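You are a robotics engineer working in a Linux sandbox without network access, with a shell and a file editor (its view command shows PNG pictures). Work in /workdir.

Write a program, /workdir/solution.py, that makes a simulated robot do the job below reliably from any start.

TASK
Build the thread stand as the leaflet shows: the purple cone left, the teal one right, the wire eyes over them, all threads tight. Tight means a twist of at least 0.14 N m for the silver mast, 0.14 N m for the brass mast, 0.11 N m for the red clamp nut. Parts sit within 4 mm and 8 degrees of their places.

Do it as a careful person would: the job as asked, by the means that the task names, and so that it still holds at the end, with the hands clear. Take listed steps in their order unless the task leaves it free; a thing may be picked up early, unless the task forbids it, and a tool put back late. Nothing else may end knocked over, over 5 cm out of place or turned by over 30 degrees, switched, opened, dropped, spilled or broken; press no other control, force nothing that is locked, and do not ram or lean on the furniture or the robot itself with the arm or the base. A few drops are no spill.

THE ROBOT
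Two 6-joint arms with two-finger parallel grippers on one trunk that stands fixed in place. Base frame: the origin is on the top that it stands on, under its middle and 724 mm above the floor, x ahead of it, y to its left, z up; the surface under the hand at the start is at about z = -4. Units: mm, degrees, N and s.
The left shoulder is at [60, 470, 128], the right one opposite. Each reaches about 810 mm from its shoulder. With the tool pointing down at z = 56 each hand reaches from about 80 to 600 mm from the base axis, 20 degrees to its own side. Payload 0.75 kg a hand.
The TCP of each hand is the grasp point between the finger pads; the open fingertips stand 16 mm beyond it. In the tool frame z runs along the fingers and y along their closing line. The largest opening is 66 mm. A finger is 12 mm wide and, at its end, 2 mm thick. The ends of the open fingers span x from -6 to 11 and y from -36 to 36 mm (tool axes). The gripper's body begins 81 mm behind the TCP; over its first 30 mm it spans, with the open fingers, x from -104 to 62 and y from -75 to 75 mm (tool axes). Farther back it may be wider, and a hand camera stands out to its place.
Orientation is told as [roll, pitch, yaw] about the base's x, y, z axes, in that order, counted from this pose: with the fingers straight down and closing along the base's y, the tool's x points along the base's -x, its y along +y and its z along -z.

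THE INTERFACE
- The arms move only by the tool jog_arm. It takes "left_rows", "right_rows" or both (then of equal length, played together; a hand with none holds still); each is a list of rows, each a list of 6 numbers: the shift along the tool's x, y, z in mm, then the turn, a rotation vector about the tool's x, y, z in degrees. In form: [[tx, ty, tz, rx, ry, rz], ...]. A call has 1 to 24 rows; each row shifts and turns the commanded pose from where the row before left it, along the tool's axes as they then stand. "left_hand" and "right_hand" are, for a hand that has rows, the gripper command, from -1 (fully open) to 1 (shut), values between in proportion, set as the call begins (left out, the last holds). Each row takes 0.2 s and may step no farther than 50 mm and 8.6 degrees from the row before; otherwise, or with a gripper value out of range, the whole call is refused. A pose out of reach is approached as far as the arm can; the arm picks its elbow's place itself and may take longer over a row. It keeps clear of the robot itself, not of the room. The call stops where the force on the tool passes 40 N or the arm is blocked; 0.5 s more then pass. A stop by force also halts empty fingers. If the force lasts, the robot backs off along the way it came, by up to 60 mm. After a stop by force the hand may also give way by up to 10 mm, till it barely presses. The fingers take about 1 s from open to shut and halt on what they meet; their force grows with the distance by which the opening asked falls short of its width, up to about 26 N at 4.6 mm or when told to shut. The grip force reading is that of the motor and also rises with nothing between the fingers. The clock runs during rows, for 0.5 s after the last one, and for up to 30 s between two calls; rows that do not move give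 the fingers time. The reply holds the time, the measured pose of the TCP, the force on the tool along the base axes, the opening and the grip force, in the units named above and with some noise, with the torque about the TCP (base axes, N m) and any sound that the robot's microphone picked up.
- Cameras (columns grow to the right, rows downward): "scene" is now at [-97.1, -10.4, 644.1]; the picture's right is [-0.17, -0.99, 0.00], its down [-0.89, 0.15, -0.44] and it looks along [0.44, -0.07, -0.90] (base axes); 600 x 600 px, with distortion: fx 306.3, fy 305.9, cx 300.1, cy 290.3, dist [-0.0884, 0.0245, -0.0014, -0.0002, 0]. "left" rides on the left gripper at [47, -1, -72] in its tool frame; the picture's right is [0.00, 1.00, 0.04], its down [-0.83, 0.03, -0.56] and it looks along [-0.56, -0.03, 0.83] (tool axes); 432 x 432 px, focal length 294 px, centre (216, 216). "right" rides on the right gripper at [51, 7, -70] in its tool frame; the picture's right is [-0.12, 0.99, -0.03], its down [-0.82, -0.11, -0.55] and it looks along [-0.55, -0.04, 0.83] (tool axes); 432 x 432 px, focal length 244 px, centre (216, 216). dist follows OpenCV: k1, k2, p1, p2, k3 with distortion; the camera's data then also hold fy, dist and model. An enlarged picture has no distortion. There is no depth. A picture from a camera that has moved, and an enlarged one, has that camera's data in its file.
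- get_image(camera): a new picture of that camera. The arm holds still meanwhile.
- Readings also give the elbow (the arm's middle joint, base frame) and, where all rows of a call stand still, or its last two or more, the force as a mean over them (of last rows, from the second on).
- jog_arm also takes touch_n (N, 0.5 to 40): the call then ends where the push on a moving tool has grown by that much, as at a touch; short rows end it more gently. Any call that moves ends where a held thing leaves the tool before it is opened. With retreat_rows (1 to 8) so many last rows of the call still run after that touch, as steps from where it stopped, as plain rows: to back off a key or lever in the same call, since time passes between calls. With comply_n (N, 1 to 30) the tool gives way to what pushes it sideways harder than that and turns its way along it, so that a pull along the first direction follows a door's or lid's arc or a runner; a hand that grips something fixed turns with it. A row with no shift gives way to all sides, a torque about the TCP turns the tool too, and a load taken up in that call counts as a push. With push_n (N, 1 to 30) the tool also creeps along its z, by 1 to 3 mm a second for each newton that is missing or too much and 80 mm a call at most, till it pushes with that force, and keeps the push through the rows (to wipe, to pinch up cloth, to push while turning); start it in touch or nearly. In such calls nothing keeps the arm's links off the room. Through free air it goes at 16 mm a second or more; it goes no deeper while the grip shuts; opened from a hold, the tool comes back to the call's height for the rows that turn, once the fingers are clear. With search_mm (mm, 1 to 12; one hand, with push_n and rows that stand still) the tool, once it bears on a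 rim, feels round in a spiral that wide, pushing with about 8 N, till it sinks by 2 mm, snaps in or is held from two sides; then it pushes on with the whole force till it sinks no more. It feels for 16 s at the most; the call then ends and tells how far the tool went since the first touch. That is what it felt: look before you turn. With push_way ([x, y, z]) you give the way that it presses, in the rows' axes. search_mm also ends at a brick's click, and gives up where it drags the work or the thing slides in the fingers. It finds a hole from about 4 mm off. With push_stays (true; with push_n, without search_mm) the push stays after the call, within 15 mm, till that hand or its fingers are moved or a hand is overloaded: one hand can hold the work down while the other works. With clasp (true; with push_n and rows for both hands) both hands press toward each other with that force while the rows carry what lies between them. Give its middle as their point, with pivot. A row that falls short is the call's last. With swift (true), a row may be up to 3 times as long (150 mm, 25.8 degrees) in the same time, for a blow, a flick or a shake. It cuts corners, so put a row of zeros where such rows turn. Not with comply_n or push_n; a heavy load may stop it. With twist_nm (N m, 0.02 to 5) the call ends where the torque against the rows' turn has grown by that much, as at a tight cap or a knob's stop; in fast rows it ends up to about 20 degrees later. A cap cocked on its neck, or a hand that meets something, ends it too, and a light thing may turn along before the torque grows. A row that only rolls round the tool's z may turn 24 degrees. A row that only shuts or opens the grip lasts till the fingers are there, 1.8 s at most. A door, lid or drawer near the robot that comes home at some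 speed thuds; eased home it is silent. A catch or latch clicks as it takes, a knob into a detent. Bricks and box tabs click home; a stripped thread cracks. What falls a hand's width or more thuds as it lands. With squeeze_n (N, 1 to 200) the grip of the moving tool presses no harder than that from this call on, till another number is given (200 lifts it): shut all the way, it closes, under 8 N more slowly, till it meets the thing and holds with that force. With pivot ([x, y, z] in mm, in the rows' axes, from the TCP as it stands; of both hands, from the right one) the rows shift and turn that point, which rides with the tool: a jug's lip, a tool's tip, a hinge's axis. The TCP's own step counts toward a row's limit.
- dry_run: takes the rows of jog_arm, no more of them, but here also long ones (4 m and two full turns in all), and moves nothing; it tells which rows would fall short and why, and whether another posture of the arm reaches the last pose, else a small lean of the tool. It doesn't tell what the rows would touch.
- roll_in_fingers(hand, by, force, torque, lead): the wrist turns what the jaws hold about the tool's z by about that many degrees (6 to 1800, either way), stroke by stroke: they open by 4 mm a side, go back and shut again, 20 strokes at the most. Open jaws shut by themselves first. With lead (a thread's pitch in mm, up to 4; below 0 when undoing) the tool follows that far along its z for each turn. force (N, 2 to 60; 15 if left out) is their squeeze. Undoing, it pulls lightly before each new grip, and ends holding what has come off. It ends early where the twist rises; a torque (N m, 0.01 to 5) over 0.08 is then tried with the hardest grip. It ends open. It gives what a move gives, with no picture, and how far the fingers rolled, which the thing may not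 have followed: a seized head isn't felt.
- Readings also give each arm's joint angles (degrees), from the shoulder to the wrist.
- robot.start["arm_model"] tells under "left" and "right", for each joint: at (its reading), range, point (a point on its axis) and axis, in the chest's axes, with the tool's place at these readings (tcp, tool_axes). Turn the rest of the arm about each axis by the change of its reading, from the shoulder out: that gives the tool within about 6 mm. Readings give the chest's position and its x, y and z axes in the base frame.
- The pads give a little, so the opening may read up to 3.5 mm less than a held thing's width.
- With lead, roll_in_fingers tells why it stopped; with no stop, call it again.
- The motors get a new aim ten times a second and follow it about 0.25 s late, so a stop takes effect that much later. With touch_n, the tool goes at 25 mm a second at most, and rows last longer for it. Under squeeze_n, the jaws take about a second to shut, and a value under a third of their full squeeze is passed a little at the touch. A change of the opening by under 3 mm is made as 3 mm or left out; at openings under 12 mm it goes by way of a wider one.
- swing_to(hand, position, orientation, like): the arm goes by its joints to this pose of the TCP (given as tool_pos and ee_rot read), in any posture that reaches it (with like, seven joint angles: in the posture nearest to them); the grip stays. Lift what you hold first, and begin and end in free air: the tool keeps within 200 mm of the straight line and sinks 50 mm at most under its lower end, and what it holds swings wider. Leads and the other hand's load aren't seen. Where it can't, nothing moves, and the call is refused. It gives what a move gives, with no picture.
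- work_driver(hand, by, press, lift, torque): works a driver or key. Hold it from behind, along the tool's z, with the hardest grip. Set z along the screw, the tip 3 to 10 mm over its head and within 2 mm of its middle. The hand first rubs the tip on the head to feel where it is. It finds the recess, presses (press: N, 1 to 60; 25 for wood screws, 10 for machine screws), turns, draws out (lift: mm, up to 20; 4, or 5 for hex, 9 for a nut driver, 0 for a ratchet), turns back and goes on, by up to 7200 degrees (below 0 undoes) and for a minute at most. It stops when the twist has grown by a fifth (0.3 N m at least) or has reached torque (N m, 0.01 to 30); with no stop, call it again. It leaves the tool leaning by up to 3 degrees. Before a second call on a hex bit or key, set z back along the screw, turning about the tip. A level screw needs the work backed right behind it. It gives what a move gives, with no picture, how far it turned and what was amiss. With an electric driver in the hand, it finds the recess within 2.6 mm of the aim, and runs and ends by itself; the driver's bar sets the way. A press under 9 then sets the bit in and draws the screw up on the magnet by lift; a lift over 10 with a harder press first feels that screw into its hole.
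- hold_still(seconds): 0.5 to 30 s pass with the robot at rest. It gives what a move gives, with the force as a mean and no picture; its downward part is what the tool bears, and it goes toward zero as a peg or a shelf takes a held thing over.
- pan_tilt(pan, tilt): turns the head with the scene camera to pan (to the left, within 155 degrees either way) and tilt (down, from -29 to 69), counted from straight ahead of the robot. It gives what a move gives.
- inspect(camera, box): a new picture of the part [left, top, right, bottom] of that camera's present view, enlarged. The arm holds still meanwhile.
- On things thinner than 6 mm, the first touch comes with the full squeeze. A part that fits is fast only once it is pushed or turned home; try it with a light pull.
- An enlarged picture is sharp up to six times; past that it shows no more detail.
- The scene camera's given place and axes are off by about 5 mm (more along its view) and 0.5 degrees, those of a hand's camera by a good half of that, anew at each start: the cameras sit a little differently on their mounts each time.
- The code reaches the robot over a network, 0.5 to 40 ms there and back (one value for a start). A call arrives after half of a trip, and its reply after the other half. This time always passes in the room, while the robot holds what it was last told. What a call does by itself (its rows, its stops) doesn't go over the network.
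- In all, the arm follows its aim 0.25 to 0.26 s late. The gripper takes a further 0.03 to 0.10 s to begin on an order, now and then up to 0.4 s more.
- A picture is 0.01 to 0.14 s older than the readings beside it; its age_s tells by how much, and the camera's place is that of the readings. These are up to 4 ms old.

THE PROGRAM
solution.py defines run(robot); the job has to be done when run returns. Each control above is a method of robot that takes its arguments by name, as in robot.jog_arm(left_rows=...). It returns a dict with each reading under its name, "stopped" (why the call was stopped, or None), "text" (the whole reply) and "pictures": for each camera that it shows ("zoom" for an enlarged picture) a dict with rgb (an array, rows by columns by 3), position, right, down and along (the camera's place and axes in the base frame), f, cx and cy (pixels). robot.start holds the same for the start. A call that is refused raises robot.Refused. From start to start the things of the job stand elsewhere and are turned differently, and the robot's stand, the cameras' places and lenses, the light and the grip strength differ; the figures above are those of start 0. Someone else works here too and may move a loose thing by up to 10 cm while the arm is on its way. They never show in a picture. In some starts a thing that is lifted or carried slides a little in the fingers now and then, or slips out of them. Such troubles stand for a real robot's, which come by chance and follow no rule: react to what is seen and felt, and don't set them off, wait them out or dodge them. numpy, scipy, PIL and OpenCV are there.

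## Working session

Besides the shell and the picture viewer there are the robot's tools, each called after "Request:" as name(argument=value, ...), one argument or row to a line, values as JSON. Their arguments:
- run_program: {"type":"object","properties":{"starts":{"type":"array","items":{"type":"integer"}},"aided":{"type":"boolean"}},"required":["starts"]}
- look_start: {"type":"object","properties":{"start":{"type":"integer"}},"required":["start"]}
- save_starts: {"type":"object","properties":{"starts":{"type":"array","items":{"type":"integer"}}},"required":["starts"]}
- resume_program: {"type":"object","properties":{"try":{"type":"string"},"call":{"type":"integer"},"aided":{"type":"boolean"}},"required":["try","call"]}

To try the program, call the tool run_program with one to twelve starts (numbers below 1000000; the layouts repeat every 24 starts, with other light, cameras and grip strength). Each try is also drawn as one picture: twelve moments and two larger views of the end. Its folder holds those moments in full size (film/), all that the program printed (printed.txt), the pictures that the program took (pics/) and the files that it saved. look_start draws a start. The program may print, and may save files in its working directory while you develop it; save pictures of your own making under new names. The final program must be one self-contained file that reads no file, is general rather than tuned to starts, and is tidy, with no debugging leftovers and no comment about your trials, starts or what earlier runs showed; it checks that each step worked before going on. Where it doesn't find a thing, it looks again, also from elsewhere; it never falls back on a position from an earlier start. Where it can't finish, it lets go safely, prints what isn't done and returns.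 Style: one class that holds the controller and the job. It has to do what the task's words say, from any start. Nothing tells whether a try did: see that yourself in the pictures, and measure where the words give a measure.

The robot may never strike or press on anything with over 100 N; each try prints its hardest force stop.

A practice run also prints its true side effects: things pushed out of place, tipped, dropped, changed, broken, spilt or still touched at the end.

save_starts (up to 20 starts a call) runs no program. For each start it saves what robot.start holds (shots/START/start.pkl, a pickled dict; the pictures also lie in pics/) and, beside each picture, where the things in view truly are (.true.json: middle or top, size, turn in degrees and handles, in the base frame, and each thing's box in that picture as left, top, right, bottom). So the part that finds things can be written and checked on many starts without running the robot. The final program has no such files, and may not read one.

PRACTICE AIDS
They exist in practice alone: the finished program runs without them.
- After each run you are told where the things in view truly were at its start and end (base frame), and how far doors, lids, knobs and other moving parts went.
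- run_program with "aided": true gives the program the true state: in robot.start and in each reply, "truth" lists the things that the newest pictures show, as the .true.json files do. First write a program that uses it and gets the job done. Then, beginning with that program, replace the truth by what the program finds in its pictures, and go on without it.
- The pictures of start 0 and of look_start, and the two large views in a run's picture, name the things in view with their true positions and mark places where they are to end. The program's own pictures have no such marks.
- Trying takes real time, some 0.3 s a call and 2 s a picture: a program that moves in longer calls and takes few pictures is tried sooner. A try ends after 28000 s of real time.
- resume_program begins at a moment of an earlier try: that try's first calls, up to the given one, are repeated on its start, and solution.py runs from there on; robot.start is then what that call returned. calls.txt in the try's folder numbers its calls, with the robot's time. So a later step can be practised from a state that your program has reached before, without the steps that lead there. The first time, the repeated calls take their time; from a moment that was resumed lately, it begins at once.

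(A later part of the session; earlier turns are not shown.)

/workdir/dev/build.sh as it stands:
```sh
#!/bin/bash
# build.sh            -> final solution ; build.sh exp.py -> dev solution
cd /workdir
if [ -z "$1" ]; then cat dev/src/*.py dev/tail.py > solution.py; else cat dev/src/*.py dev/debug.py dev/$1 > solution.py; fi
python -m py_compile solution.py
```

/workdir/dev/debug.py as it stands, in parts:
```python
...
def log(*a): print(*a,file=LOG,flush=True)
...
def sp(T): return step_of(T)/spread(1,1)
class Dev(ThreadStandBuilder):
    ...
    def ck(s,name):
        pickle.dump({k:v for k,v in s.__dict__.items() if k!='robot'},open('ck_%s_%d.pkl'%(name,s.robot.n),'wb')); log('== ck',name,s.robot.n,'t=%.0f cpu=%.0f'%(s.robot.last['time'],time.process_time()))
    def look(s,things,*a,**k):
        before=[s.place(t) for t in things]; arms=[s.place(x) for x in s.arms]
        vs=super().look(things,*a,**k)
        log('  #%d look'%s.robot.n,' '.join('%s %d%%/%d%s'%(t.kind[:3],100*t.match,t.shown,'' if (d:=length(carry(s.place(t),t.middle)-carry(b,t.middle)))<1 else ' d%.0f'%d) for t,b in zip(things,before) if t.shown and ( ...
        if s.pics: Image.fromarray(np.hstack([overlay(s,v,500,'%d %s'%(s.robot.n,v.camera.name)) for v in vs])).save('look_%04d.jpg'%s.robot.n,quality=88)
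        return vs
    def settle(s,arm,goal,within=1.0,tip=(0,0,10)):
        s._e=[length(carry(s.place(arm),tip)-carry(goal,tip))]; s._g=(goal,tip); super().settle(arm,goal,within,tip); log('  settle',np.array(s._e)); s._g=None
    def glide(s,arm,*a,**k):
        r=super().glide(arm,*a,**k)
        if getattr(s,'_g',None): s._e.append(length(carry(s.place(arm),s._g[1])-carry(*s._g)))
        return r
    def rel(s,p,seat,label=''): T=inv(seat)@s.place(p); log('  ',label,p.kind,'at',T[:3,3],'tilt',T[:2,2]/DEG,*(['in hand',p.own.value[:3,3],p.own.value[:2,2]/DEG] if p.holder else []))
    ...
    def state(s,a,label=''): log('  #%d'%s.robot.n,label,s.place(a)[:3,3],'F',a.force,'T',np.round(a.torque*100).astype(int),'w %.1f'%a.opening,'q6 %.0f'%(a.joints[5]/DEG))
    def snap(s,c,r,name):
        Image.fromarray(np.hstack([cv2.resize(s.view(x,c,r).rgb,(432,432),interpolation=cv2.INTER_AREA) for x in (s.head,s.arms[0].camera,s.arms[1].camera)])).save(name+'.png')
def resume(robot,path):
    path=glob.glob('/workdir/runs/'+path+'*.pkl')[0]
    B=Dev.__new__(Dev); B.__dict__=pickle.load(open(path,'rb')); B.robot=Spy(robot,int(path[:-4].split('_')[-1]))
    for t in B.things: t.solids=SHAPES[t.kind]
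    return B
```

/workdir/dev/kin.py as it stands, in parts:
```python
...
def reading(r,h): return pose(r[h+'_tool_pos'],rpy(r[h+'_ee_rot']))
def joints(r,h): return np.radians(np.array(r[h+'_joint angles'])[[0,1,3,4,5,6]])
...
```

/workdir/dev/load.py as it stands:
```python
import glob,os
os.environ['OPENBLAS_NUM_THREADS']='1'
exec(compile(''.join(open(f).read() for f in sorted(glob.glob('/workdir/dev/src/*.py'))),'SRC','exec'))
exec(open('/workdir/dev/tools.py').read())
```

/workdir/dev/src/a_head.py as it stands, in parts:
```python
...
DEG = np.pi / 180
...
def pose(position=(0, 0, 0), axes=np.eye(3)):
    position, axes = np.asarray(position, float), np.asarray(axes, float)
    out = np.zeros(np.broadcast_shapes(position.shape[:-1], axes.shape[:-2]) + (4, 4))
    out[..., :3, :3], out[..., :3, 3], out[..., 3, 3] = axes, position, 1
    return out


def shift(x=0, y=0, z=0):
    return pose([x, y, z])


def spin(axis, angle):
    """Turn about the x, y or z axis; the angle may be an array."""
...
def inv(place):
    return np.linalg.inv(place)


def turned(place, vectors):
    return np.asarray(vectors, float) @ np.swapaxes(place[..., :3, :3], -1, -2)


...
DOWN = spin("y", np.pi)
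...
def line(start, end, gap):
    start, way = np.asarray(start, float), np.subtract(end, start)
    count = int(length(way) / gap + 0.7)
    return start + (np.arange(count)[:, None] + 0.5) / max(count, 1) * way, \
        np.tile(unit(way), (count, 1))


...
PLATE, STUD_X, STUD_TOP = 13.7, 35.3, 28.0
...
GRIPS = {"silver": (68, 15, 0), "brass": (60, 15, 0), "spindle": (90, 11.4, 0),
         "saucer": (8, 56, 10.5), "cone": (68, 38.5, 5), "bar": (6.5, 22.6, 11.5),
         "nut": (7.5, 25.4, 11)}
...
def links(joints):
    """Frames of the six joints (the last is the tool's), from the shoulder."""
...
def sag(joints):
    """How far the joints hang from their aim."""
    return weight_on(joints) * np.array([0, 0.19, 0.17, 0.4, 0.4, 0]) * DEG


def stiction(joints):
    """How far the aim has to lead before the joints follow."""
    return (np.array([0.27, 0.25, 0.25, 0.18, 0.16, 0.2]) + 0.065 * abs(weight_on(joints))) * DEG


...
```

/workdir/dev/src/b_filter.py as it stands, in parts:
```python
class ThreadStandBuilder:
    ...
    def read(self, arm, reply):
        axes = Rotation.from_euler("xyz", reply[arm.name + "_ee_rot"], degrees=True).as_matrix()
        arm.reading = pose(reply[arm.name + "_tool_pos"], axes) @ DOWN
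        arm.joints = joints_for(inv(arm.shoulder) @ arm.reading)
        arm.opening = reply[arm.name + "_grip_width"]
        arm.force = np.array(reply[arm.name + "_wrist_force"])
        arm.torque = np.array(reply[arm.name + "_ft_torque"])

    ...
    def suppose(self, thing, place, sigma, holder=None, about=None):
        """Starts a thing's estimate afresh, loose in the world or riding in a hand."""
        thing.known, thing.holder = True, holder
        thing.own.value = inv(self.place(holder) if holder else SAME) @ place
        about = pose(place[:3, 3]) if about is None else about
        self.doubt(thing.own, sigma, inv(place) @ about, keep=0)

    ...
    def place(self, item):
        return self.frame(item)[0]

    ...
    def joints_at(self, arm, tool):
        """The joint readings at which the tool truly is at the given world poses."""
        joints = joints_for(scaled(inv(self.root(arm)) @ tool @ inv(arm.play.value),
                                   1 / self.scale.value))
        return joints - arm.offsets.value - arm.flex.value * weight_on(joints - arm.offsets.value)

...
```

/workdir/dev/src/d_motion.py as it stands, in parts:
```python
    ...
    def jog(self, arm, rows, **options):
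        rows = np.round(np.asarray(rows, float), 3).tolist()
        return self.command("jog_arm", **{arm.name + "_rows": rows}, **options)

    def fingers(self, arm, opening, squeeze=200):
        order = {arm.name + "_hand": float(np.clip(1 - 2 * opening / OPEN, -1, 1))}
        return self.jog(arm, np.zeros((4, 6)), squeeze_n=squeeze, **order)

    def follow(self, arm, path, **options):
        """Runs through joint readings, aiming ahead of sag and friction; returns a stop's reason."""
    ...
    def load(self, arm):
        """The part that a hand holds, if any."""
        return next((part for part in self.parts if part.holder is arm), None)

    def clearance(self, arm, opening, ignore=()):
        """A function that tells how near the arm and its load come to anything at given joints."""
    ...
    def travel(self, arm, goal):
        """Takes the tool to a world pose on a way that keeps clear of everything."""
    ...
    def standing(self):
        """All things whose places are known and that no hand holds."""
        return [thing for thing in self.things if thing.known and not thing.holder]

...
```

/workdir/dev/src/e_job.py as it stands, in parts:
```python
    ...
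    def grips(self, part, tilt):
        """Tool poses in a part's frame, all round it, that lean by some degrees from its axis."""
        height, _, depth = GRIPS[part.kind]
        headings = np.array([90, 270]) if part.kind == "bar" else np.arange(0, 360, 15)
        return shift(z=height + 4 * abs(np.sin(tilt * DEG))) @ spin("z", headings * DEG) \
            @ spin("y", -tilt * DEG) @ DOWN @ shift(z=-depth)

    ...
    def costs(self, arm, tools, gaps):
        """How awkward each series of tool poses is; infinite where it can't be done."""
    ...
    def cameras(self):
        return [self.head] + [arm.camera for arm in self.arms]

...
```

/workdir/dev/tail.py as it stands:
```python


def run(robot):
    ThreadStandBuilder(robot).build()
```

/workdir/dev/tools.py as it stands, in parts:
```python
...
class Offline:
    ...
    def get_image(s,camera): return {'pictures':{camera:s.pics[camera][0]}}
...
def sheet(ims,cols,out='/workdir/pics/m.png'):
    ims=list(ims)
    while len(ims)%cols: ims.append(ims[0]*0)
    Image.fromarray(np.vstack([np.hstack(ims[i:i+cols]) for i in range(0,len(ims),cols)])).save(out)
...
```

```bash
cd /workdir && cat runs/012*/log.txt
```

```text
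  #68 look boa 88%/312 | arms 0.1 1.1
  settle [0.8]
  settle [5.3 1.6 1.8 2.5 1.8 2.1 1.9 1.1]
  #82 look sil 76%/362 | arms 1.2 0.5
    silver at [ -11.4 -177.9   18.6] tilt [0.7 0.1] in hand [ 0.4  0.7 66.3] [-0.2 -0.6]
  #82  [  70.7 -177.7   98.6] F [-0.6  0.1 -3.5] T [ 3 -3 -3] w 14.1 q6 5
  #86 look sil 74%/353 d1 | arms 1.3 0.7
    silver at [-0.2 -0.4 34.9] tilt [-0.3 -0. ] in hand [ 0.3  0.7 66.8] [-0.4 -0.6]
  settle [17.4  1.6  2.   2.7  0.8  1.4  1.2  0.9]
  #96 look sil 76%/413 | arms 0.4 0.2
    silver at [-0.5 -0.3 17.2] tilt [-0.  0.] in hand [ 0.3  0.6 66.8] [-0.3 -0.6]
   TRUE [{'centre': [314.0, -38.0, 96.0], 'yaw': -161.0, 'tilt': 0, 'foot_top_z': [37.0, 154.0]}]
== ck over 97 t=134 cpu=3
  #97  [80.3 -0.3 97.6] F [-2.5 -3.2 -0.7] T [ 5 -2  1] w 14.1 q6 -1
  #98 push [80.9  1.5 89. ] F [-0.2  1.5  1.1] T [-8  0 -1] w 14.1 q6 -1
  #101 look sil 74%/410 | arms 0.5 0.6
    silver at [0.5 1.1 8.7] tilt [-0.2 -0.2] in hand [ 0.6  0.6 66.7] [-0.4 -0.5]
  #102 push [81.2  0.5 86.5] F [-1.4 -1.   8.6] T [ 8 -6 -3] w 14.1 q6 -1
  #105 look sil 80%/413 | arms 0.5 0.5
    silver at [0.9 0.4 6. ] tilt [-0.2 -0.2] in hand [ 0.6  0.7 66.7] [-0.5 -0.6]
  #106 push [81.   0.6 86.5] F [-0.5 -0.9  4.4] T [10 -6  0] w 14.1 q6 -1
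  #109 look sil 80%/413 | arms 0.6 0.7
    silver at [0.8 0.4 6. ] tilt [-0.1 -0.2] in hand [ 0.7  0.7 66.7] [-0.5 -0.6]
   TRUE [{'centre': [316.0, -38.0, 84.0], 'yaw': -161.0, 'tilt': 0, 'foot_top_z': [26.0, 143.0]}]
== ck pushed 110 t=140 cpu=4
   #111 roll_in_fingers: fingers rolled: 360.0 / strokes: 5
  #111 roll [81.1 -0.7 75.7] F [2.2 4.  0.9] T [-5  2  3] w 65.9 q6 147
   TRUE [{'centre': [316.0, -38.0, 83.0], 'yaw': -158.0, 'tilt': 0, 'foot_top_z': [25.0, 141.0]}]
   #113 roll_in_fingers: fingers rolled: 259.0 / strokes: 7 / stopped: it turns too hard, or the strokes slip, at about 0.12 N m
  #113 roll [82.8 -0.7 77.8] F [0.7 1.1 0.3] T [-11  -4   3] w 24.2 q6 124
   TRUE [{'centre': [316.0, -38.0, 82.0], 'yaw': -155.0, 'tilt': 0, 'foot_top_z': [24.0, 140.0]}]
   #115 roll_in_fingers: fingers rolled: 402.0 / strokes: 5 / stopped: it turns too hard, or the strokes slip, at about 0.16 N m
  #115 roll [81.9 -1.  57.6] F [-1.4 -2.3 -0.2] T [10 -4  0] w 65.9 q6 106
   TRUE [{'centre': [316.0, -38.0, 81.0], 'yaw': 110.0, 'tilt': 0, 'foot_top_z': [22.0, 139.0]}]
   #117 roll_in_fingers: fingers rolled: 166.0 / strokes: 6 / stopped: the twist at the wrist rose to the torque asked for
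  #117 roll [87.2 -3.1 59.8] F [1.6 3.2 0.6] T [-10   4  -1] w 65.4 q6 88
   TRUE [{'centre': [316.0, -39.0, 81.0], 'yaw': 109.0, 'tilt': 0, 'foot_top_z': [22.0, 139.0]}]
   #119 roll_in_fingers: fingers rolled: 31.0 / strokes: 2 / stopped: the twist at the wrist rose to the torque asked for
  #119 roll [85.4 -0.6 59.5] F [1.8 3.1 1.6] T [-7  2 -6] w 44.2 q6 60
   TRUE [{'centre': [316.0, -39.0, 81.0], 'yaw': 109.0, 'tilt': 0, 'foot_top_z': [22.0, 139.0]}]
```

```bash
cd /workdir && cat >> dev/debug.py <<'EOF'
def tr(B,*keys):
    B.robot.get_image(camera='scene'); log('   TRUE',[(t['name'][:9],t['centre'],t['yaw'],t['tilt']) for t in B.robot.truth or [] if any(key in t['name'] for key in keys)])
EOF
cat > dev/x3.py <<'EOF'
def roll(B,a,deg,step=24,**k):
    n=int(np.ceil(abs(deg)/step)); return B.jog(a,[[0,0,0,0,0,deg/n]]*n,**k)
def run(robot):
    B=resume(robot,'012_start0/ck_pushed'); p=B.parts[0]; seat=B.place(B.foot)@shift(STUD_X,0,PLATE); a=p.holder
    t0=time.time()
    for i in range(9):
        B.fingers(a,26); 
        if i==0: B.jog(a,[[0,0,-2,0,0,0]])
        roll(B,a,-160-a.joints[5]/DEG); B.state(a,'back'); B.fingers(a,0)
        r=roll(B,a,320,20,twist_nm=.12); B.state(a,'turned'); tr(B,'silver','foot')
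        if r['stopped']: break
    B.ck('snug'); log(time.time()-t0)
    B.fingers(a,26); roll(B,a,-60-a.joints[5]/DEG); B.fingers(a,0); B.state(a,'regrip')
    for i in range(12):
        roll(B,a,4,2); B.state(a,'tight'); tr(B,'silver','foot')
    B.snap(seat[:3,3]+[0,0,40],70,'end')
EOF
bash dev/build.sh x3.py
```

```text
(no output)
```

Request:
resume_program(
  try="012_start0",
  call=110,
  aided=true,
)

```text
start 0: the program ran to its end; ended at 205 s after 51 calls; force stops 0; side effects: ts low is still touched; picture: runs/013_start0/film.png
truly, at the start (base frame, mm): thread guide bar middle [148.0, -37.0, 13.0], turned 90.0 degrees; wooden spindle middle [150.0, 135.0, 67.0], turned 101.0 degrees; cone saucer middle [173.0, 233.0, 14.0], turned 70.0 degrees; purple serger cone middle [346.0, 271.0, 58.0], turned -178.0 degrees; wooden spindle middle [148.0, -208.0, 67.0], turned -121.0 degrees; cone saucer middle [189.0, -335.0, 14.0], turned 56.0 degrees; teal serger cone middle [276.0, -439.0, 15.0], turned 159.0 degrees; silver mast middle [304.0, -214.0, 65.0], turned 180.0 degrees; brass mast middle [333.0, 130.0, 66.0], turned -40.0 degrees; red clamp nut middle [151.0, -153.0, 16.0], turned 109.0 degrees; thread stand foot middle [280.0, -38.0, 24.0], turned -90.0 degrees; thread stand parts board middle [235.0, -37.0, 11.0], turned -90.0 degrees; leaflet middle [479.0, -399.0, 128.0], turned -90.0 degrees; iron heat dial middle [735.0, -36.0, 233.0], turned to 0.0 degrees (shut 0.0, open 270.0); iron middle [735.0, -21.0, 230.0], turned -90.0 degrees
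truly, at the end (base frame, mm): thread guide bar middle [148.0, -37.0, 13.0], turned 90.0 degrees; wooden spindle middle [150.0, 135.0, 67.0], turned 101.0 degrees; cone saucer middle [173.0, 233.0, 14.0], turned 70.0 degrees; purple serger cone middle [346.0, 271.0, 58.0], turned -178.0 degrees; wooden spindle middle [148.0, -208.0, 67.0], turned -121.0 degrees; cone saucer middle [189.0, -336.0, 14.0], turned 56.0 degrees; teal serger cone middle [276.0, -439.0, 15.0], turned 159.0 degrees; silver mast middle [316.0, -38.0, 81.0], turned 108.0 degrees; brass mast middle [333.0, 130.0, 66.0], turned -40.0 degrees; red clamp nut middle [151.0, -153.0, 16.0], turned 109.0 degrees; thread stand foot middle [280.0, -38.0, 24.0], turned -90.0 degrees; thread stand parts board middle [235.0, -37.0, 11.0], turned -90.0 degrees; leaflet middle [479.0, -399.0, 128.0], turned -90.0 degrees; iron middle [735.0, -21.0, 230.0], turned -90.0 degrees; iron heat dial middle [735.0, -36.0, 233.0], turned to 0.0 degrees (shut 0.0, open 270.0)
truly, parts that move: iron heat dial turns from 0 (shut) to 270 (open) degrees: 0 at the start, 0 to 0 on the way, 0 at the end
```

```bash
cd /workdir && cat runs/013*/log.txt; tail -2 runs/012*/calls.txt
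```

```text
  #113 back [80.8 -0.1 86.5] F [-0.9 -1.7  0.1] T [-2  2 -5] w 26.1 q6 -160
  #115 turned [80.9 -0.5 85.8] F [ 1.1  0.7 -0.8] T [-9  4  9] w 14.1 q6 159
   TRUE [('silver ma', [316.0, -38.0, 83.0], -120.0, 0), ('thread st', [280.0, -38.0, 24.0], -90.0, 0)]
  #118 back [81.2  0.4 85.5] F [1.7 1.3 0.1] T [ 2  5 -3] w 26.1 q6 -159
  #120 turned [81.1 -0.1 84.8] F [1.2 0.5 1. ] T [-6 -2  9] w 14.1 q6 160
   TRUE [('silver ma', [316.0, -38.0, 82.0], -79.0, 0), ('thread st', [280.0, -38.0, 24.0], -90.0, 0)]
  #123 back [80.5 -1.  84.8] F [-1.6 -3.4 -0.7] T [-1 -6 -5] w 25.9 q6 -159
  #125 turned [80.9 -1.2 84.1] F [-0.7 -2.4  1. ] T [ 9 -8  5] w 14.1 q6 160
   TRUE [('silver ma', [316.0, -38.0, 81.0], -38.0, 0), ('thread st', [280.0, -38.0, 24.0], -90.0, 0)]
  #128 back [80.7 -1.1 84.3] F [0.2 0.8 0. ] T [-1  5 -6] w 26.1 q6 -159
   #130 jog_arm: stopped in row 16 (right hand): the torque grew by the amount asked; the commanded pose is now the measured one
  #130 turned [81.  -0.  83.6] F [0.3 1.1 1.9] T [ -5   4 -16] w 14.1 q6 131
   TRUE [('silver ma', [316.0, -38.0, 81.0], 108.0, 0), ('thread st', [280.0, -38.0, 24.0], -90.0, 0)]
== ck snug 131 t=188 cpu=0
91.35062980651855
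  #134 regrip [81.3 -0.4 83.6] F [2.2 1.7 2.4] T [-2  5  2] w 14.1 q6 -60
  #135 tight [81.3 -0.4 83.6] F [ 0.1  0.1 -0.6] T [-3  1 19] w 14.1 q6 -57
   TRUE [('silver ma', [316.0, -38.0, 81.0], 108.0, 0), ('thread st', [280.0, -38.0, 24.0], -90.0, 0)]
  #137 tight [81.2 -0.3 83.6] F [ 1.5  0.7 -0.1] T [-3 -4 22] w 14.1 q6 -53
   TRUE [('silver ma', [316.0, -38.0, 81.0], 108.0, 0), ('thread st', [280.0, -38.0, 24.0], -90.0, 0)]
  #139 tight [81.2 -0.3 83.6] F [ 0.2 -0.1  0.9] T [-2 -4 19] w 14.1 q6 -49
   TRUE [('silver ma', [316.0, -38.0, 81.0], 108.0, 0), ('thread st', [280.0, -38.0, 24.0], -90.0, 0)]
  #141 tight [81.2 -0.3 83.6] F [ 0.1  0.8 -0.2] T [-9  4 16] w 14.1 q6 -45
   TRUE [('silver ma', [316.0, -38.0, 81.0], 108.0, 0), ('thread st', [280.0, -38.0, 24.0], -90.0, 0)]
  #143 tight [81.1 -0.3 83.6] F [0.2 0.7 0.4] T [-6  5 15] w 14.1 q6 -41
   TRUE [('silver ma', [316.0, -38.0, 81.0], 108.0, 0), ('thread st', [280.0, -38.0, 24.0], -90.0, 0)]
  #145 tight [81.1 -0.2 83.6] F [1.1 3.3 1.1] T [-9  5 16] w 14.1 q6 -37
   TRUE [('silver ma', [316.0, -38.0, 81.0], 108.0, 0), ('thread st', [280.0, -38.0, 24.0], -90.0, 0)]
  #147 tight [81.1 -0.  83.6] F [0.8 3.5 1.4] T [-7  7 21] w 14.1 q6 -33
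   TRUE [('silver ma', [316.0, -38.0, 81.0], 108.0, 0), ('thread st', [280.0, -38.0, 24.0], -90.0, 0)]
  #149 tight [81.1 -0.  83.6] F [-0.6 -0.2 -0.2] T [-6  3 23] w 14.1 q6 -29
   TRUE [('silver ma', [316.0, -38.0, 81.0], 108.0, 0), ('thread st', [280.0, -38.0, 24.0], -90.0, 0)]
  #151 tight [81.1  0.1 83.6] F [-0.6 -0.2 -0.4] T [ 8  1 16] w 14.1 q6 -25
   TRUE [('silver ma', [316.0, -38.0, 81.0], 108.0, 0), ('thread st', [280.0, -38.0, 24.0], -90.0, 0)]
  #153 tight [81.1  0.1 83.6] F [1.8 4.2 2.7] T [-7  2 16] w 14.1 q6 -21
   TRUE [('silver ma', [316.0, -38.0, 81.0], 108.0, 0), ('thread st', [280.0, -38.0, 24.0], -90.0, 0)]
  #155 tight [81.1 -0.1 83.6] F [0.2 1.1 0.8] T [-1  7 14] w 14.1 q6 -17
   TRUE [('silver ma', [316.0, -38.0, 81.0], 108.0, 0), ('thread st', [280.0, -38.0, 24.0], -90.0, 0)]
  #157 tight [81.1 -0.1 83.6] F [0.9 0.2 0.9] T [-7  2 17] w 14.1 q6 -13
   TRUE [('silver ma', [316.0, -38.0, 81.0], 108.0, 0), ('thread st', [280.0, -38.0, 24.0], -90.0, 0)]
122 447.5 s inspect
123 447.5 s inspect
```

```bash
cd /workdir && cat >> dev/debug.py <<'EOF'
def roll(B,a,deg,step=24,**k):
    n=int(np.ceil(abs(deg)/step)); return B.jog(a,[[0,0,0,0,0,deg/n]]*n,**k)
EOF
cat > dev/x3.py <<'EOF'
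def yaw(B,key='silver'):
    B.robot.get_image(camera='scene'); return [t['yaw'] for t in B.robot.truth if key in t['name']]
def run(robot):
    B=resume(robot,'012_start0/ck_pushed'); B.robot.n=129; p=B.parts[0]; seat=B.place(B.foot)@shift(STUD_X,0,PLATE); a=p.holder
    roll(B,a,150,20)
    for i in range(16):
        r=roll(B,a,5,5); log('q %.1f T %.2f'%(a.joints[5]/DEG,a.torque[2]),yaw(B),r['right_grip_force'])
    for t in (.1,.14,.18,.22,.26,.3,.36):
        B.fingers(a,22); roll(B,a,-a.joints[5]/DEG-20); roll(B,a,3); B.fingers(a,0); q=a.joints[5]
        r=roll(B,a,40,3,twist_nm=t); log(t,'moved %.1f T %.2f'%((a.joints[5]-q)/DEG,a.torque[2]),yaw(B))
    B.fingers(a,22); B.fingers(a,0)
    for i in range(6):
        roll(B,a,-5,5); log('q %.1f T %.2f'%(a.joints[5]/DEG,a.torque[2]),yaw(B))
EOF
bash dev/build.sh x3.py
```

```text
(no output)
```

Request:
resume_program(
  try="013_start0",
  call=129,
  aided=true,
)

```text
start 0: the program ran to its end; ended at 267 s after 89 calls; force stops 0; side effects: ts low is still touched; picture: runs/014_start0/film.png
truly, at the start (base frame, mm): thread guide bar middle [148.0, -37.0, 13.0], turned 90.0 degrees; wooden spindle middle [150.0, 135.0, 67.0], turned 101.0 degrees; cone saucer middle [173.0, 233.0, 14.0], turned 70.0 degrees; purple serger cone middle [346.0, 271.0, 58.0], turned -178.0 degrees; wooden spindle middle [148.0, -208.0, 67.0], turned -121.0 degrees; cone saucer middle [189.0, -335.0, 14.0], turned 56.0 degrees; teal serger cone middle [276.0, -439.0, 15.0], turned 159.0 degrees; silver mast middle [304.0, -214.0, 65.0], turned 180.0 degrees; brass mast middle [333.0, 130.0, 66.0], turned -40.0 degrees; red clamp nut middle [151.0, -153.0, 16.0], turned 109.0 degrees; thread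 stand foot middle [280.0, -38.0, 24.0], turned -90.0 degrees; thread stand parts board middle [235.0, -37.0, 11.0], turned -90.0 degrees; leaflet middle [479.0, -399.0, 128.0], turned -90.0 degrees; iron heat dial middle [735.0, -36.0, 233.0], turned to 0.0 degrees (shut 0.0, open 270.0); iron middle [735.0, -21.0, 230.0], turned -90.0 degrees
truly, at the end (base frame, mm): thread guide bar middle [148.0, -37.0, 13.0], turned 90.0 degrees; wooden spindle middle [150.0, 135.0, 67.0], turned 101.0 degrees; cone saucer middle [173.0, 233.0, 14.0], turned 70.0 degrees; purple serger cone middle [346.0, 271.0, 58.0], turned -178.0 degrees; wooden spindle middle [148.0, -208.0, 67.0], turned -121.0 degrees; cone saucer middle [189.0, -336.0, 14.0], turned 56.0 degrees; teal serger cone middle [276.0, -439.0, 15.0], turned 159.0 degrees; silver mast middle [315.0, -38.0, 81.0], turned 110.0 degrees; brass mast middle [333.0, 130.0, 66.0], turned -40.0 degrees; red clamp nut middle [151.0, -153.0, 16.0], turned 109.0 degrees; thread stand foot middle [280.0, -38.0, 24.0], turned -90.0 degrees; thread stand parts board middle [235.0, -38.0, 11.0], turned -90.0 degrees; leaflet middle [479.0, -399.0, 128.0], turned -90.0 degrees; iron middle [735.0, -21.0, 230.0], turned -90.0 degrees; iron heat dial middle [735.0, -36.0, 233.0], turned to 0.0 degrees (shut 0.0, open 270.0)
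truly, parts that move: iron heat dial turns from 0 (shut) to 270 (open) degrees: 0 at the start, 0 to 0 on the way, 0 at the end
```

```bash
cd /workdir && cut -c1-70 runs/014*/log.txt
```

```text
q -5.4 T 0.08 [168.0] 26.7
q -0.5 T 0.07 [163.0] 25.8
q 4.6 T 0.04 [158.0] 25.6
q 9.4 T 0.09 [153.0] 26.1
q 14.6 T 0.08 [148.0] 25.9
q 19.8 T 0.05 [143.0] 26.6
q 24.6 T 0.05 [138.0] 25.7
q 29.8 T 0.07 [133.0] 26.2
q 35.0 T 0.07 [128.0] 26.0
q 39.5 T 0.09 [123.0] 25.9
q 44.3 T 0.09 [119.0] 26.3
q 49.4 T 0.18 [116.0] 26.0
q 54.7 T 0.20 [113.0] 25.9
q 59.3 T 0.22 [111.0] 26.2
q 64.2 T 0.16 [110.0] 25.8
q 69.7 T 0.12 [110.0] 25.9
0.1 moved 40.3 T 0.15 [110.0]
0.14 moved 39.7 T 0.17 [110.0]
0.18 moved 39.9 T 0.14 [110.0]
0.22 moved 39.9 T 0.15 [110.0]
0.26 moved 39.6 T 0.19 [110.0]
0.3 moved 39.8 T 0.14 [110.0]
0.36 moved 40.1 T 0.17 [110.0]
q 19.1 T -0.16 [110.0]
q 14.0 T -0.11 [110.0]
q 9.0 T -0.18 [110.0]
q 4.0 T -0.20 [110.0]
q -1.0 T -0.23 [110.0]
q -6.1 T -0.14 [110.0]
```

View /workdir/runs/012_start0/look_0096.jpg

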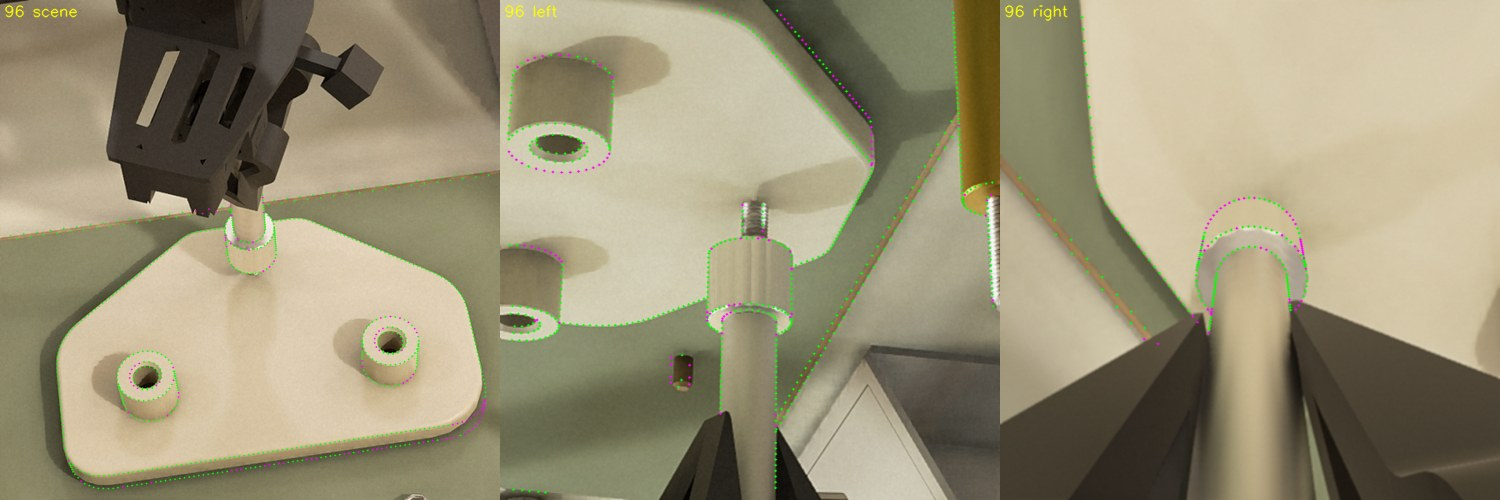

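```bash
cd /workdir && cat >> dev/debug.py <<'EOF'
def yaw(B,*keys):
    B.robot.get_image(camera='scene'); return [(t['yaw'],*t['centre']) for key in keys for t in B.robot.truth or [] if key in t['name']]
EOF
cat > dev/x3.py <<'EOF'
def swing(B,a,axis,deg,step=7,**k):
    n=int(np.ceil(abs(deg)/step)); T=axis@spin('z',-np.arange(1,n+1)/n*deg*DEG)@inv(axis)@B.place(a)
    return B.follow(a,B.joints_at(a,T),**k)
def run(robot):
    B=resume(robot,'013_start0/ck_snug'); p=B.parts[0]; seat=B.place(B.foot)@shift(STUD_X,0,PLATE); a=p.holder
    B.fingers(a,40); B.suppose(p,seat@shift(z=2),[.3,.3,2,.003,.003,0]); B.glide(a,shift(z=85)@B.place(a))
    B.look([p]+B.standing(),seat[:3,3]+[0,0,50],90,B.cameras()); B.rel(p,seat); B.snap(seat[:3,3]+[0,0,10],30,'gap')
    GRIPS['silver']=(9,23.4,9); T=B.place(p)@B.grips(p,30); c=B.costs(a,T[None],B.clearance(a,40,[p])); log(c)
    T=T[c.argmin()]; B.travel(a,T@shift(z=-60)); B.look([p]+B.standing(),seat[:3,3],70,B.cameras()); B.glide(a,T); B.settle(a,T); B.fingers(a,0); B.state(a); B.ck('collar')
    B.snap(seat[:3,3]+[0,0,40],90,'collar')
    for i in range(14):
        swing(B,a,seat,5); log(a.force,'T %.2f'%a.torque[2],'w',a.opening,'az %.0f'%(np.arctan2(*B.place(a)[1::-1,1])/DEG),yaw(B,'silver','foot'))
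EOF
bash dev/build.sh x3.py
```

```text
(no output)
```

Request:
resume_program(
  try="013_start0",
  call=131,
  aided=true,
)

```text
start 0: the program ran to its end; ended at 219 s after 47 calls; force stops 0; side effects: ts low is still touched; picture: runs/015_start0/film.png
truly, at the start (base frame, mm): thread guide bar middle [148.0, -37.0, 13.0], turned 90.0 degrees; wooden spindle middle [150.0, 135.0, 67.0], turned 101.0 degrees; cone saucer middle [173.0, 233.0, 14.0], turned 70.0 degrees; purple serger cone middle [346.0, 271.0, 58.0], turned -178.0 degrees; wooden spindle middle [148.0, -208.0, 67.0], turned -121.0 degrees; cone saucer middle [189.0, -335.0, 14.0], turned 56.0 degrees; teal serger cone middle [276.0, -439.0, 15.0], turned 159.0 degrees; silver mast middle [304.0, -214.0, 65.0], turned 180.0 degrees; brass mast middle [333.0, 130.0, 66.0], turned -40.0 degrees; red clamp nut middle [151.0, -153.0, 16.0], turned 109.0 degrees; thread stand foot middle [280.0, -38.0, 24.0], turned -90.0 degrees; thread stand parts board middle [235.0, -37.0, 11.0], turned -90.0 degrees; leaflet middle [479.0, -399.0, 128.0], turned -90.0 degrees; iron heat dial middle [735.0, -36.0, 233.0], turned to 0.0 degrees (shut 0.0, open 270.0); iron middle [735.0, -21.0, 230.0], turned -90.0 degrees
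truly, at the end (base frame, mm): thread guide bar middle [148.0, -37.0, 13.0], turned 90.0 degrees; wooden spindle middle [150.0, 135.0, 67.0], turned 101.0 degrees; cone saucer middle [173.0, 233.0, 14.0], turned 70.0 degrees; purple serger cone middle [346.0, 271.0, 58.0], turned -178.0 degrees; wooden spindle middle [148.0, -208.0, 67.0], turned -121.0 degrees; cone saucer middle [189.0, -336.0, 14.0], turned 56.0 degrees; teal serger cone middle [276.0, -439.0, 15.0], turned 159.0 degrees; silver mast middle [315.0, -38.0, 81.0], turned 95.0 degrees; brass mast middle [333.0, 130.0, 66.0], turned -40.0 degrees; red clamp nut middle [151.0, -153.0, 16.0], turned 109.0 degrees; thread stand foot middle [280.0, -38.0, 24.0], turned -91.0 degrees; thread stand parts board middle [235.0, -38.0, 11.0], turned -90.0 degrees; leaflet middle [479.0, -399.0, 128.0], turned -90.0 degrees
truly, parts that move: iron heat dial turns from 0 (shut) to 270 (open) degrees: 0 at the start, 0 to 0 on the way, 0 at the end
```

```bash
cd /workdir && cut -c1-170 runs/015*/log.txt; python -c "
from PIL import Image; import numpy as np
Image.fromarray(np.vstack([np.array(Image.open('runs/015_start0/%s.png'%n)) for n in ('gap','collar')])).save('pics/m.png')"
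```

```text
  #136 look sil 74%/1206 sil 74%/1206 | arms 1.2 0.5
    silver at [ 0.4 -0.2  2.1] tilt [-0.1 -0. ]
[ 9.3  9.7  9.5  9.1  9.6  9.3  8.9  9.6  9.7  9.6 10.2 10.5 10.5 12.2  inf  inf  inf  inf  inf 12.2 11.2 10.3 10.3 10.1]
  #144 look sil 81%/1128 sil 81%/1128 | arms 0.5 1.2
  settle [1.5 0.5]
  #147  [81.3 -3.7 35.1] F [-1.2 -3.3  2. ] T [-8  9 -8] w 21.8 q6 -57
== ck collar 147 t=205 cpu=2
[ 5.2  6.2 -2.4] T 0.20 w 21.4 az 175 [(107.0, 316.0, -38.0, 81.0), (-90.0, 280.0, -38.0, 24.0)]
[ 5.7  6.2 -3. ] T 0.23 w 21.4 az 171 [(103.0, 316.0, -38.0, 81.0), (-90.0, 280.0, -38.0, 24.0)]
[ 5.5  7.2 -2. ] T 0.29 w 21.4 az 166 [(99.0, 316.0, -38.0, 81.0), (-90.0, 280.0, -38.0, 24.0)]
[ 5.3  7.5 -2.4] T 0.28 w 21.4 az 161 [(95.0, 316.0, -38.0, 81.0), (-90.0, 280.0, -38.0, 24.0)]
[ 4.1  4.6 -1.7] T 0.31 w 22.1 az 156 [(95.0, 316.0, -38.0, 81.0), (-90.0, 280.0, -38.0, 24.0)]
[ 4.7  5.  -1.8] T 0.27 w 22.6 az 150 [(95.0, 316.0, -38.0, 81.0), (-90.0, 280.0, -38.0, 24.0)]
[ 3.1  2.3 -6. ] T 0.17 w 22.9 az 145 [(95.0, 316.0, -38.0, 81.0), (-90.0, 280.0, -38.0, 24.0)]
[-0.8 -4.1  0.2] T 0.15 w 23.0 az 140 [(95.0, 315.0, -38.0, 81.0), (-91.0, 280.0, -38.0, 24.0)]
[-1.3 -5.1  0.3] T 0.07 w 22.9 az 135 [(95.0, 315.0, -38.0, 81.0), (-91.0, 280.0, -38.0, 24.0)]
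[-2.1 -3.8  1.2] T 0.06 w 22.6 az 130 [(95.0, 315.0, -38.0, 81.0), (-91.0, 280.0, -38.0, 24.0)]
[-1.3 -4.5  1.4] T 0.01 w 21.8 az 125 [(95.0, 315.0, -38.0, 81.0), (-91.0, 280.0, -38.0, 24.0)]
[-0.8 -4.1  1.2] T 0.18 w 21.4 az 120 [(95.0, 315.0, -38.0, 81.0), (-91.0, 280.0, -38.0, 24.0)]
[-1.1 -4.2  0.3] T 0.28 w 21.4 az 115 [(95.0, 315.0, -38.0, 81.0), (-91.0, 280.0, -38.0, 24.0)]
[-1.5 -4.9  2.1] T 0.31 w 21.6 az 110 [(95.0, 315.0, -38.0, 81.0), (-91.0, 280.0, -38.0, 24.0)]
```

View /workdir/pics/m.png

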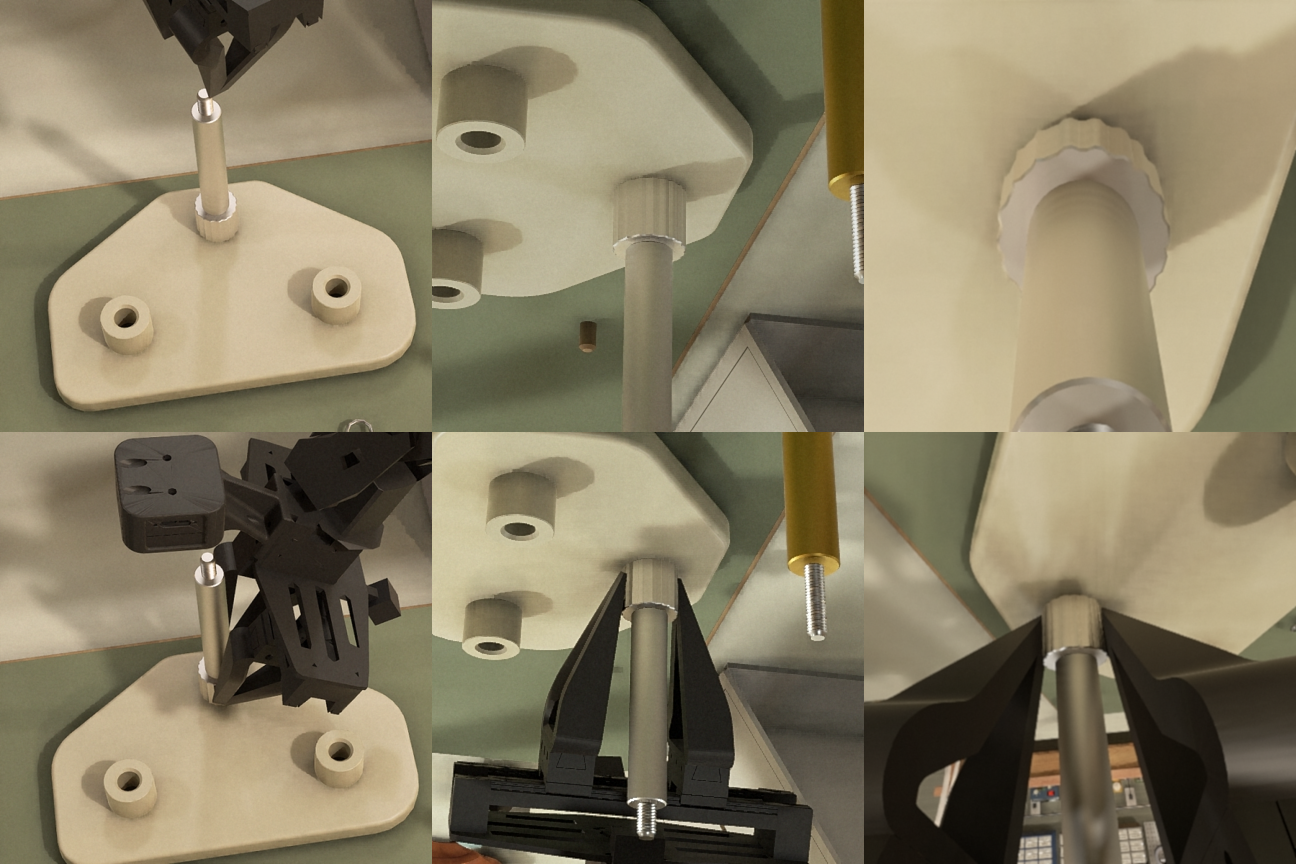

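```bash
cd /workdir
cat > dev/x3.py <<'EOF'
def run(robot):
    B=resume(robot,'015_start0/ck_collar'); p=B.parts[0]; a=B.arms[1]
    for i in range(7):
        B.jog(a,[np.r_[turned(inv(a.reading),[0,-2.5,0]),0,0,0]]+[[0]*6]*2); log(a.reading[:3,3],a.force,yaw(B,'foot','board'))
    B.jog(a,[np.r_[turned(inv(a.reading),[0,8,0]),0,0,0]])
    B.fingers(a,45); B.glide(a,B.place(a)@shift(z=-60)); B.glide(a,shift(z=70)@B.place(a)); B.travel(a,shift(60,-20,170)@spin('z',70*DEG)@DOWN)
    rng=np.random.default_rng(0); aim=a.joints-sag(a.joints)+a.lead; c=aim.copy(); D=[]
    for i in range(70):
        new=c+rng.uniform(-1,1,6)*np.array([.7,1.1,1.1,.6,.6,.6])*DEG; n=1+(i>=35)*2
        T=links(np.linspace(aim,new,n+1))[-1]; B.jog(a,[sp(x) for x in inv(T[:-1])@T[1:]]+[[0]*6]); aim=new; D.append((aim,a.joints))
    pickle.dump(D,open('D.pkl','wb'))
EOF
bash dev/build.sh x3.py
```

```text
(no output)
```

Request:
resume_program(
  try="015_start0",
  call=147,
  aided=true,
)

```text
start 0: the program ran to its end; ended at 301 s after 89 calls; force stops 0; side effects: none; picture: runs/016_start0/film.png
truly, at the start (base frame, mm): thread guide bar middle [148.0, -37.0, 13.0], turned 90.0 degrees; wooden spindle middle [150.0, 135.0, 67.0], turned 101.0 degrees; cone saucer middle [173.0, 233.0, 14.0], turned 70.0 degrees; purple serger cone middle [346.0, 271.0, 58.0], turned -178.0 degrees; wooden spindle middle [148.0, -208.0, 67.0], turned -121.0 degrees; cone saucer middle [189.0, -335.0, 14.0], turned 56.0 degrees; teal serger cone middle [276.0, -439.0, 15.0], turned 159.0 degrees; silver mast middle [304.0, -214.0, 65.0], turned 180.0 degrees; brass mast middle [333.0, 130.0, 66.0], turned -40.0 degrees; red clamp nut middle [151.0, -153.0, 16.0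], turned 109.0 degrees; thread stand foot middle [280.0, -38.0, 24.0], turned -90.0 degrees; thread stand parts board middle [235.0, -37.0, 11.0], turned -90.0 degrees; leaflet middle [479.0, -399.0, 128.0], turned -90.0 degrees; iron heat dial middle [735.0, -36.0, 233.0], turned to 0.0 degrees (shut 0.0, open 270.0); iron middle [735.0, -21.0, 230.0], turned -90.0 degrees
truly, at the end (base frame, mm): thread guide bar middle [148.0, -37.0, 13.0], turned 90.0 degrees; wooden spindle middle [150.0, 135.0, 67.0], turned 101.0 degrees; cone saucer middle [173.0, 233.0, 14.0], turned 70.0 degrees; purple serger cone middle [346.0, 271.0, 58.0], turned -178.0 degrees; wooden spindle middle [148.0, -208.0, 67.0], turned -121.0 degrees; cone saucer middle [189.0, -336.0, 14.0], turned 56.0 degrees; teal serger cone middle [276.0, -439.0, 15.0], turned 159.0 degrees; silver mast middle [313.0, -44.0, 81.0], turned 109.0 degrees; brass mast middle [333.0, 130.0, 66.0], turned -40.0 degrees; red clamp nut middle [151.0, -153.0, 16.0], turned 109.0 degrees; thread stand foot middle [278.0, -43.0, 24.0], turned -92.0 degrees; thread stand parts board middle [235.0, -38.0, 11.0], turned -90.0 degrees; leaflet middle [479.0, -399.0, 128.0], turned -90.0 degrees; iron middle [735.0, -21.0, 230.0], turned -90.0 degrees; iron heat dial middle [735.0, -36.0, 233.0], turned to 0.0 degrees (shut 0.0, open 270.0)
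truly, parts that move: iron heat dial turns from 0 (shut) to 270 (open) degrees: 0 at the start, 0 to 0 on the way, 0 at the end
```

```bash
cd /workdir && cut -c1-170 runs/016*/log.txt; cat > dev/t8.py <<'EOF'
exec(open('/workdir/dev/load.py').read())
D=np.array(pickle.load(open('runs/016_start0/D.pkl','rb'))); A,Q=D[:,0]/DEG,D[:,1]/DEG
print(stiction(Q[0]*DEG)/DEG*100)
ims=[]
for j in (0,1,2,3,4):
    im=np.full((300,300,3),255,np.uint8); x=A[1:,j]-Q[:-1,j]; y=A[1:,j]-Q[1:,j]; m=(np.percentile(y,10)+np.percentile(y,90))/2
    for g in np.arange(-1.5,1.6,.5): cv2.line(im,(int(150+g*90),0),(int(150+g*90),299),(220,220,220))
    for g in np.arange(-.8,.9,.2): cv2.line(im,(0,int(150+g*170)),(299,int(150+g*170)),(220,220,220))
    for i in range(len(x)): cv2.circle(im,(int(150+(x[i]-m)*90),int(150-(y[i]-m)*170)),2,(255,0,0) if i<34 else (0,0,255),-1)
    ims.append(im)
sheet(ims,5)
EOF
python dev/t8.py
```

```text
[315.5 -42.7  40.4] [ 0.7 -1.3  5. ] [(-90.0, 280.0, -38.0, 24.0), (-90.0, 235.0, -37.0, 11.0)]
[315.4 -42.7  40.4] [4.  2.6 4.7] [(-90.0, 280.0, -38.0, 24.0), (-90.0, 235.0, -37.0, 11.0)]
[315.4 -42.7  40.4] [5.  7.7 1.2] [(-90.0, 280.0, -38.0, 24.0), (-90.0, 235.0, -37.0, 11.0)]
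[315.3 -42.8  40.4] [ 7.5 13.1  0.4] [(-90.0, 280.0, -38.0, 24.0), (-90.0, 235.0, -37.0, 11.0)]
[314.8 -44.2  40.2] [ 7.8 14.5  0.7] [(-91.0, 279.0, -39.0, 24.0), (-90.0, 235.0, -38.0, 11.0)]
[313.8 -46.8  40.4] [ 7.  14.  -0.6] [(-92.0, 278.0, -41.0, 24.0), (-90.0, 235.0, -38.0, 11.0)]
[313.2 -48.8  40.3] [ 7.  14.1 -0.1] [(-92.0, 278.0, -43.0, 24.0), (-90.0, 235.0, -38.0, 11.0)]
[27.  70.1 47.4 18.1 16.1 20. ]
```

View /workdir/pics/m.png

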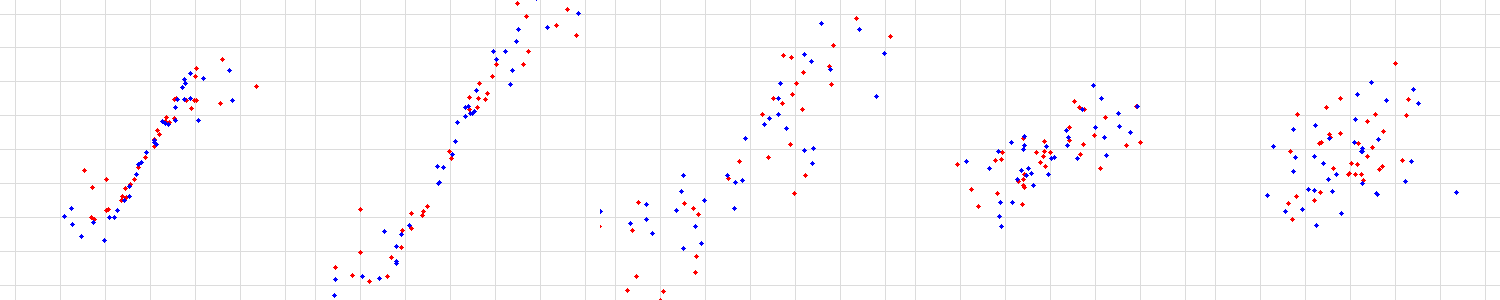

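```bash
cd /workdir && cat > dev/t8.py <<'EOF'
exec(open('/workdir/dev/load.py').read())
D=np.array(pickle.load(open('runs/016_start0/D.pkl','rb'))); A,Q=D[:,0]/DEG,D[:,1]/DEG
for j in (0,1,2,4):
    print(j,' '.join('%d:%d'%(100*(Q[i,j]-Q[i-1,j]),100*(A[i,j]-Q[i,j])) for i in range(1,60)))
EOF
python dev/t8.py
```

```text
0 0:19 22:31 -13:-32 -3:14 5:18 -2:-7 -1:9 -25:-37 0:-1 3:4 -3:-20 1:11 27:55 -1:-17 3:50 -20:-38 7:45 -41:-19 51:29 -3:-24 19:31 -1:21 10:31 -30:-14 -60:-9 81:39 1:-25 -2:32 0:32 8:21 -11:-32 0:-14 21:27 -2:-26 -41:-41 36:20 -55:-36 0:47 -1:-32 4:-24 -2:43 41:49 3:5 -6:-36 -2:19 0:32 0:41 -1:-4 1:-27 0:39 0:-11 1:18 -20:-39 3:27 17:44 5:17 0:8 0:-37 -25:-48
1 2:-33 3:-190 9:-114 -9:-113 1:-113 72:-76 3:-201 1:-93 -64:-179 8:-177 48:-61 6:-65 8:-182 -2:-120 -10:-58 29:-86 3:-100 6:-148 -5:-191 -2:-207 -34:-218 0:-145 -5:-181 31:-93 4:-218 -57:-213 44:-71 6:-180 5:-119 -39:-204 -5:-52 -12:-221 -6:-104 8:-111 -4:-153 -7:-128 -24:-192 1:-139 4:-86 62:-63 22:-97 -7:-119 4:-121 6:-209 -5:-109 -2:-200 0:-188 -42:-229 1:-122 -4:-118 5:-73 7:-163 10:-80 -4:-193 -2:-219 5:-146 -2:-124 5:-54 7:-210
2 76:-27 -4:17 -93:-43 128:40 -53:-95 31:48 -19:-50 74:-38 -11:-101 -123:-57 0:2 41:-9 14:33 8:14 -51:-87 40:64 2:-75 -7:8 51:25 -8:41 -83:-60 -4:-19 11:26 -41:-44 -7:-29 89:53 14:19 -27:-47 -18:42 11:-84 24:-17 38:36 -13:-95 34:10 -128:-58 109:18 3:5 2:-31 -89:-55 42:34 -82:-44 60:-12 16:39 -11:-5 -46:-48 92:43 0:17 -58:-27 -16:-70 -51:-36 157:16 -16:-57 -20:-42 -74:-53 -5:26 -9:-27 70:-12 77:-20 1:-67
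4 -40:21 45:-18 -7:-34 -31:0 -19:0 33:-27 -32:-36 0:41 -51:15 44:-20 7:11 3:7 20:-23 -23:-50 42:10 -10:-39 -37:-5 26:1 23:-7 -36:-40 16:-18 22:-13 13:-23 -65:-10 -7:-20 9:-17 -28:-2 27:-23 64:-15 -35:-5 -79:11 12:-23 35:20 5:-5 -22:-32 48:17 -29:-2 -24:23 56:-35 14:-10 -17:-44 -15:30 55:-34 -35:-45 14:-10 -35:-13 -21:-17 33:-28 0:-4 27:-46 -87:-7 75:-16 13:-8 -50:-22 7:-53 -74:2 11:19 34:26 -11:8
```

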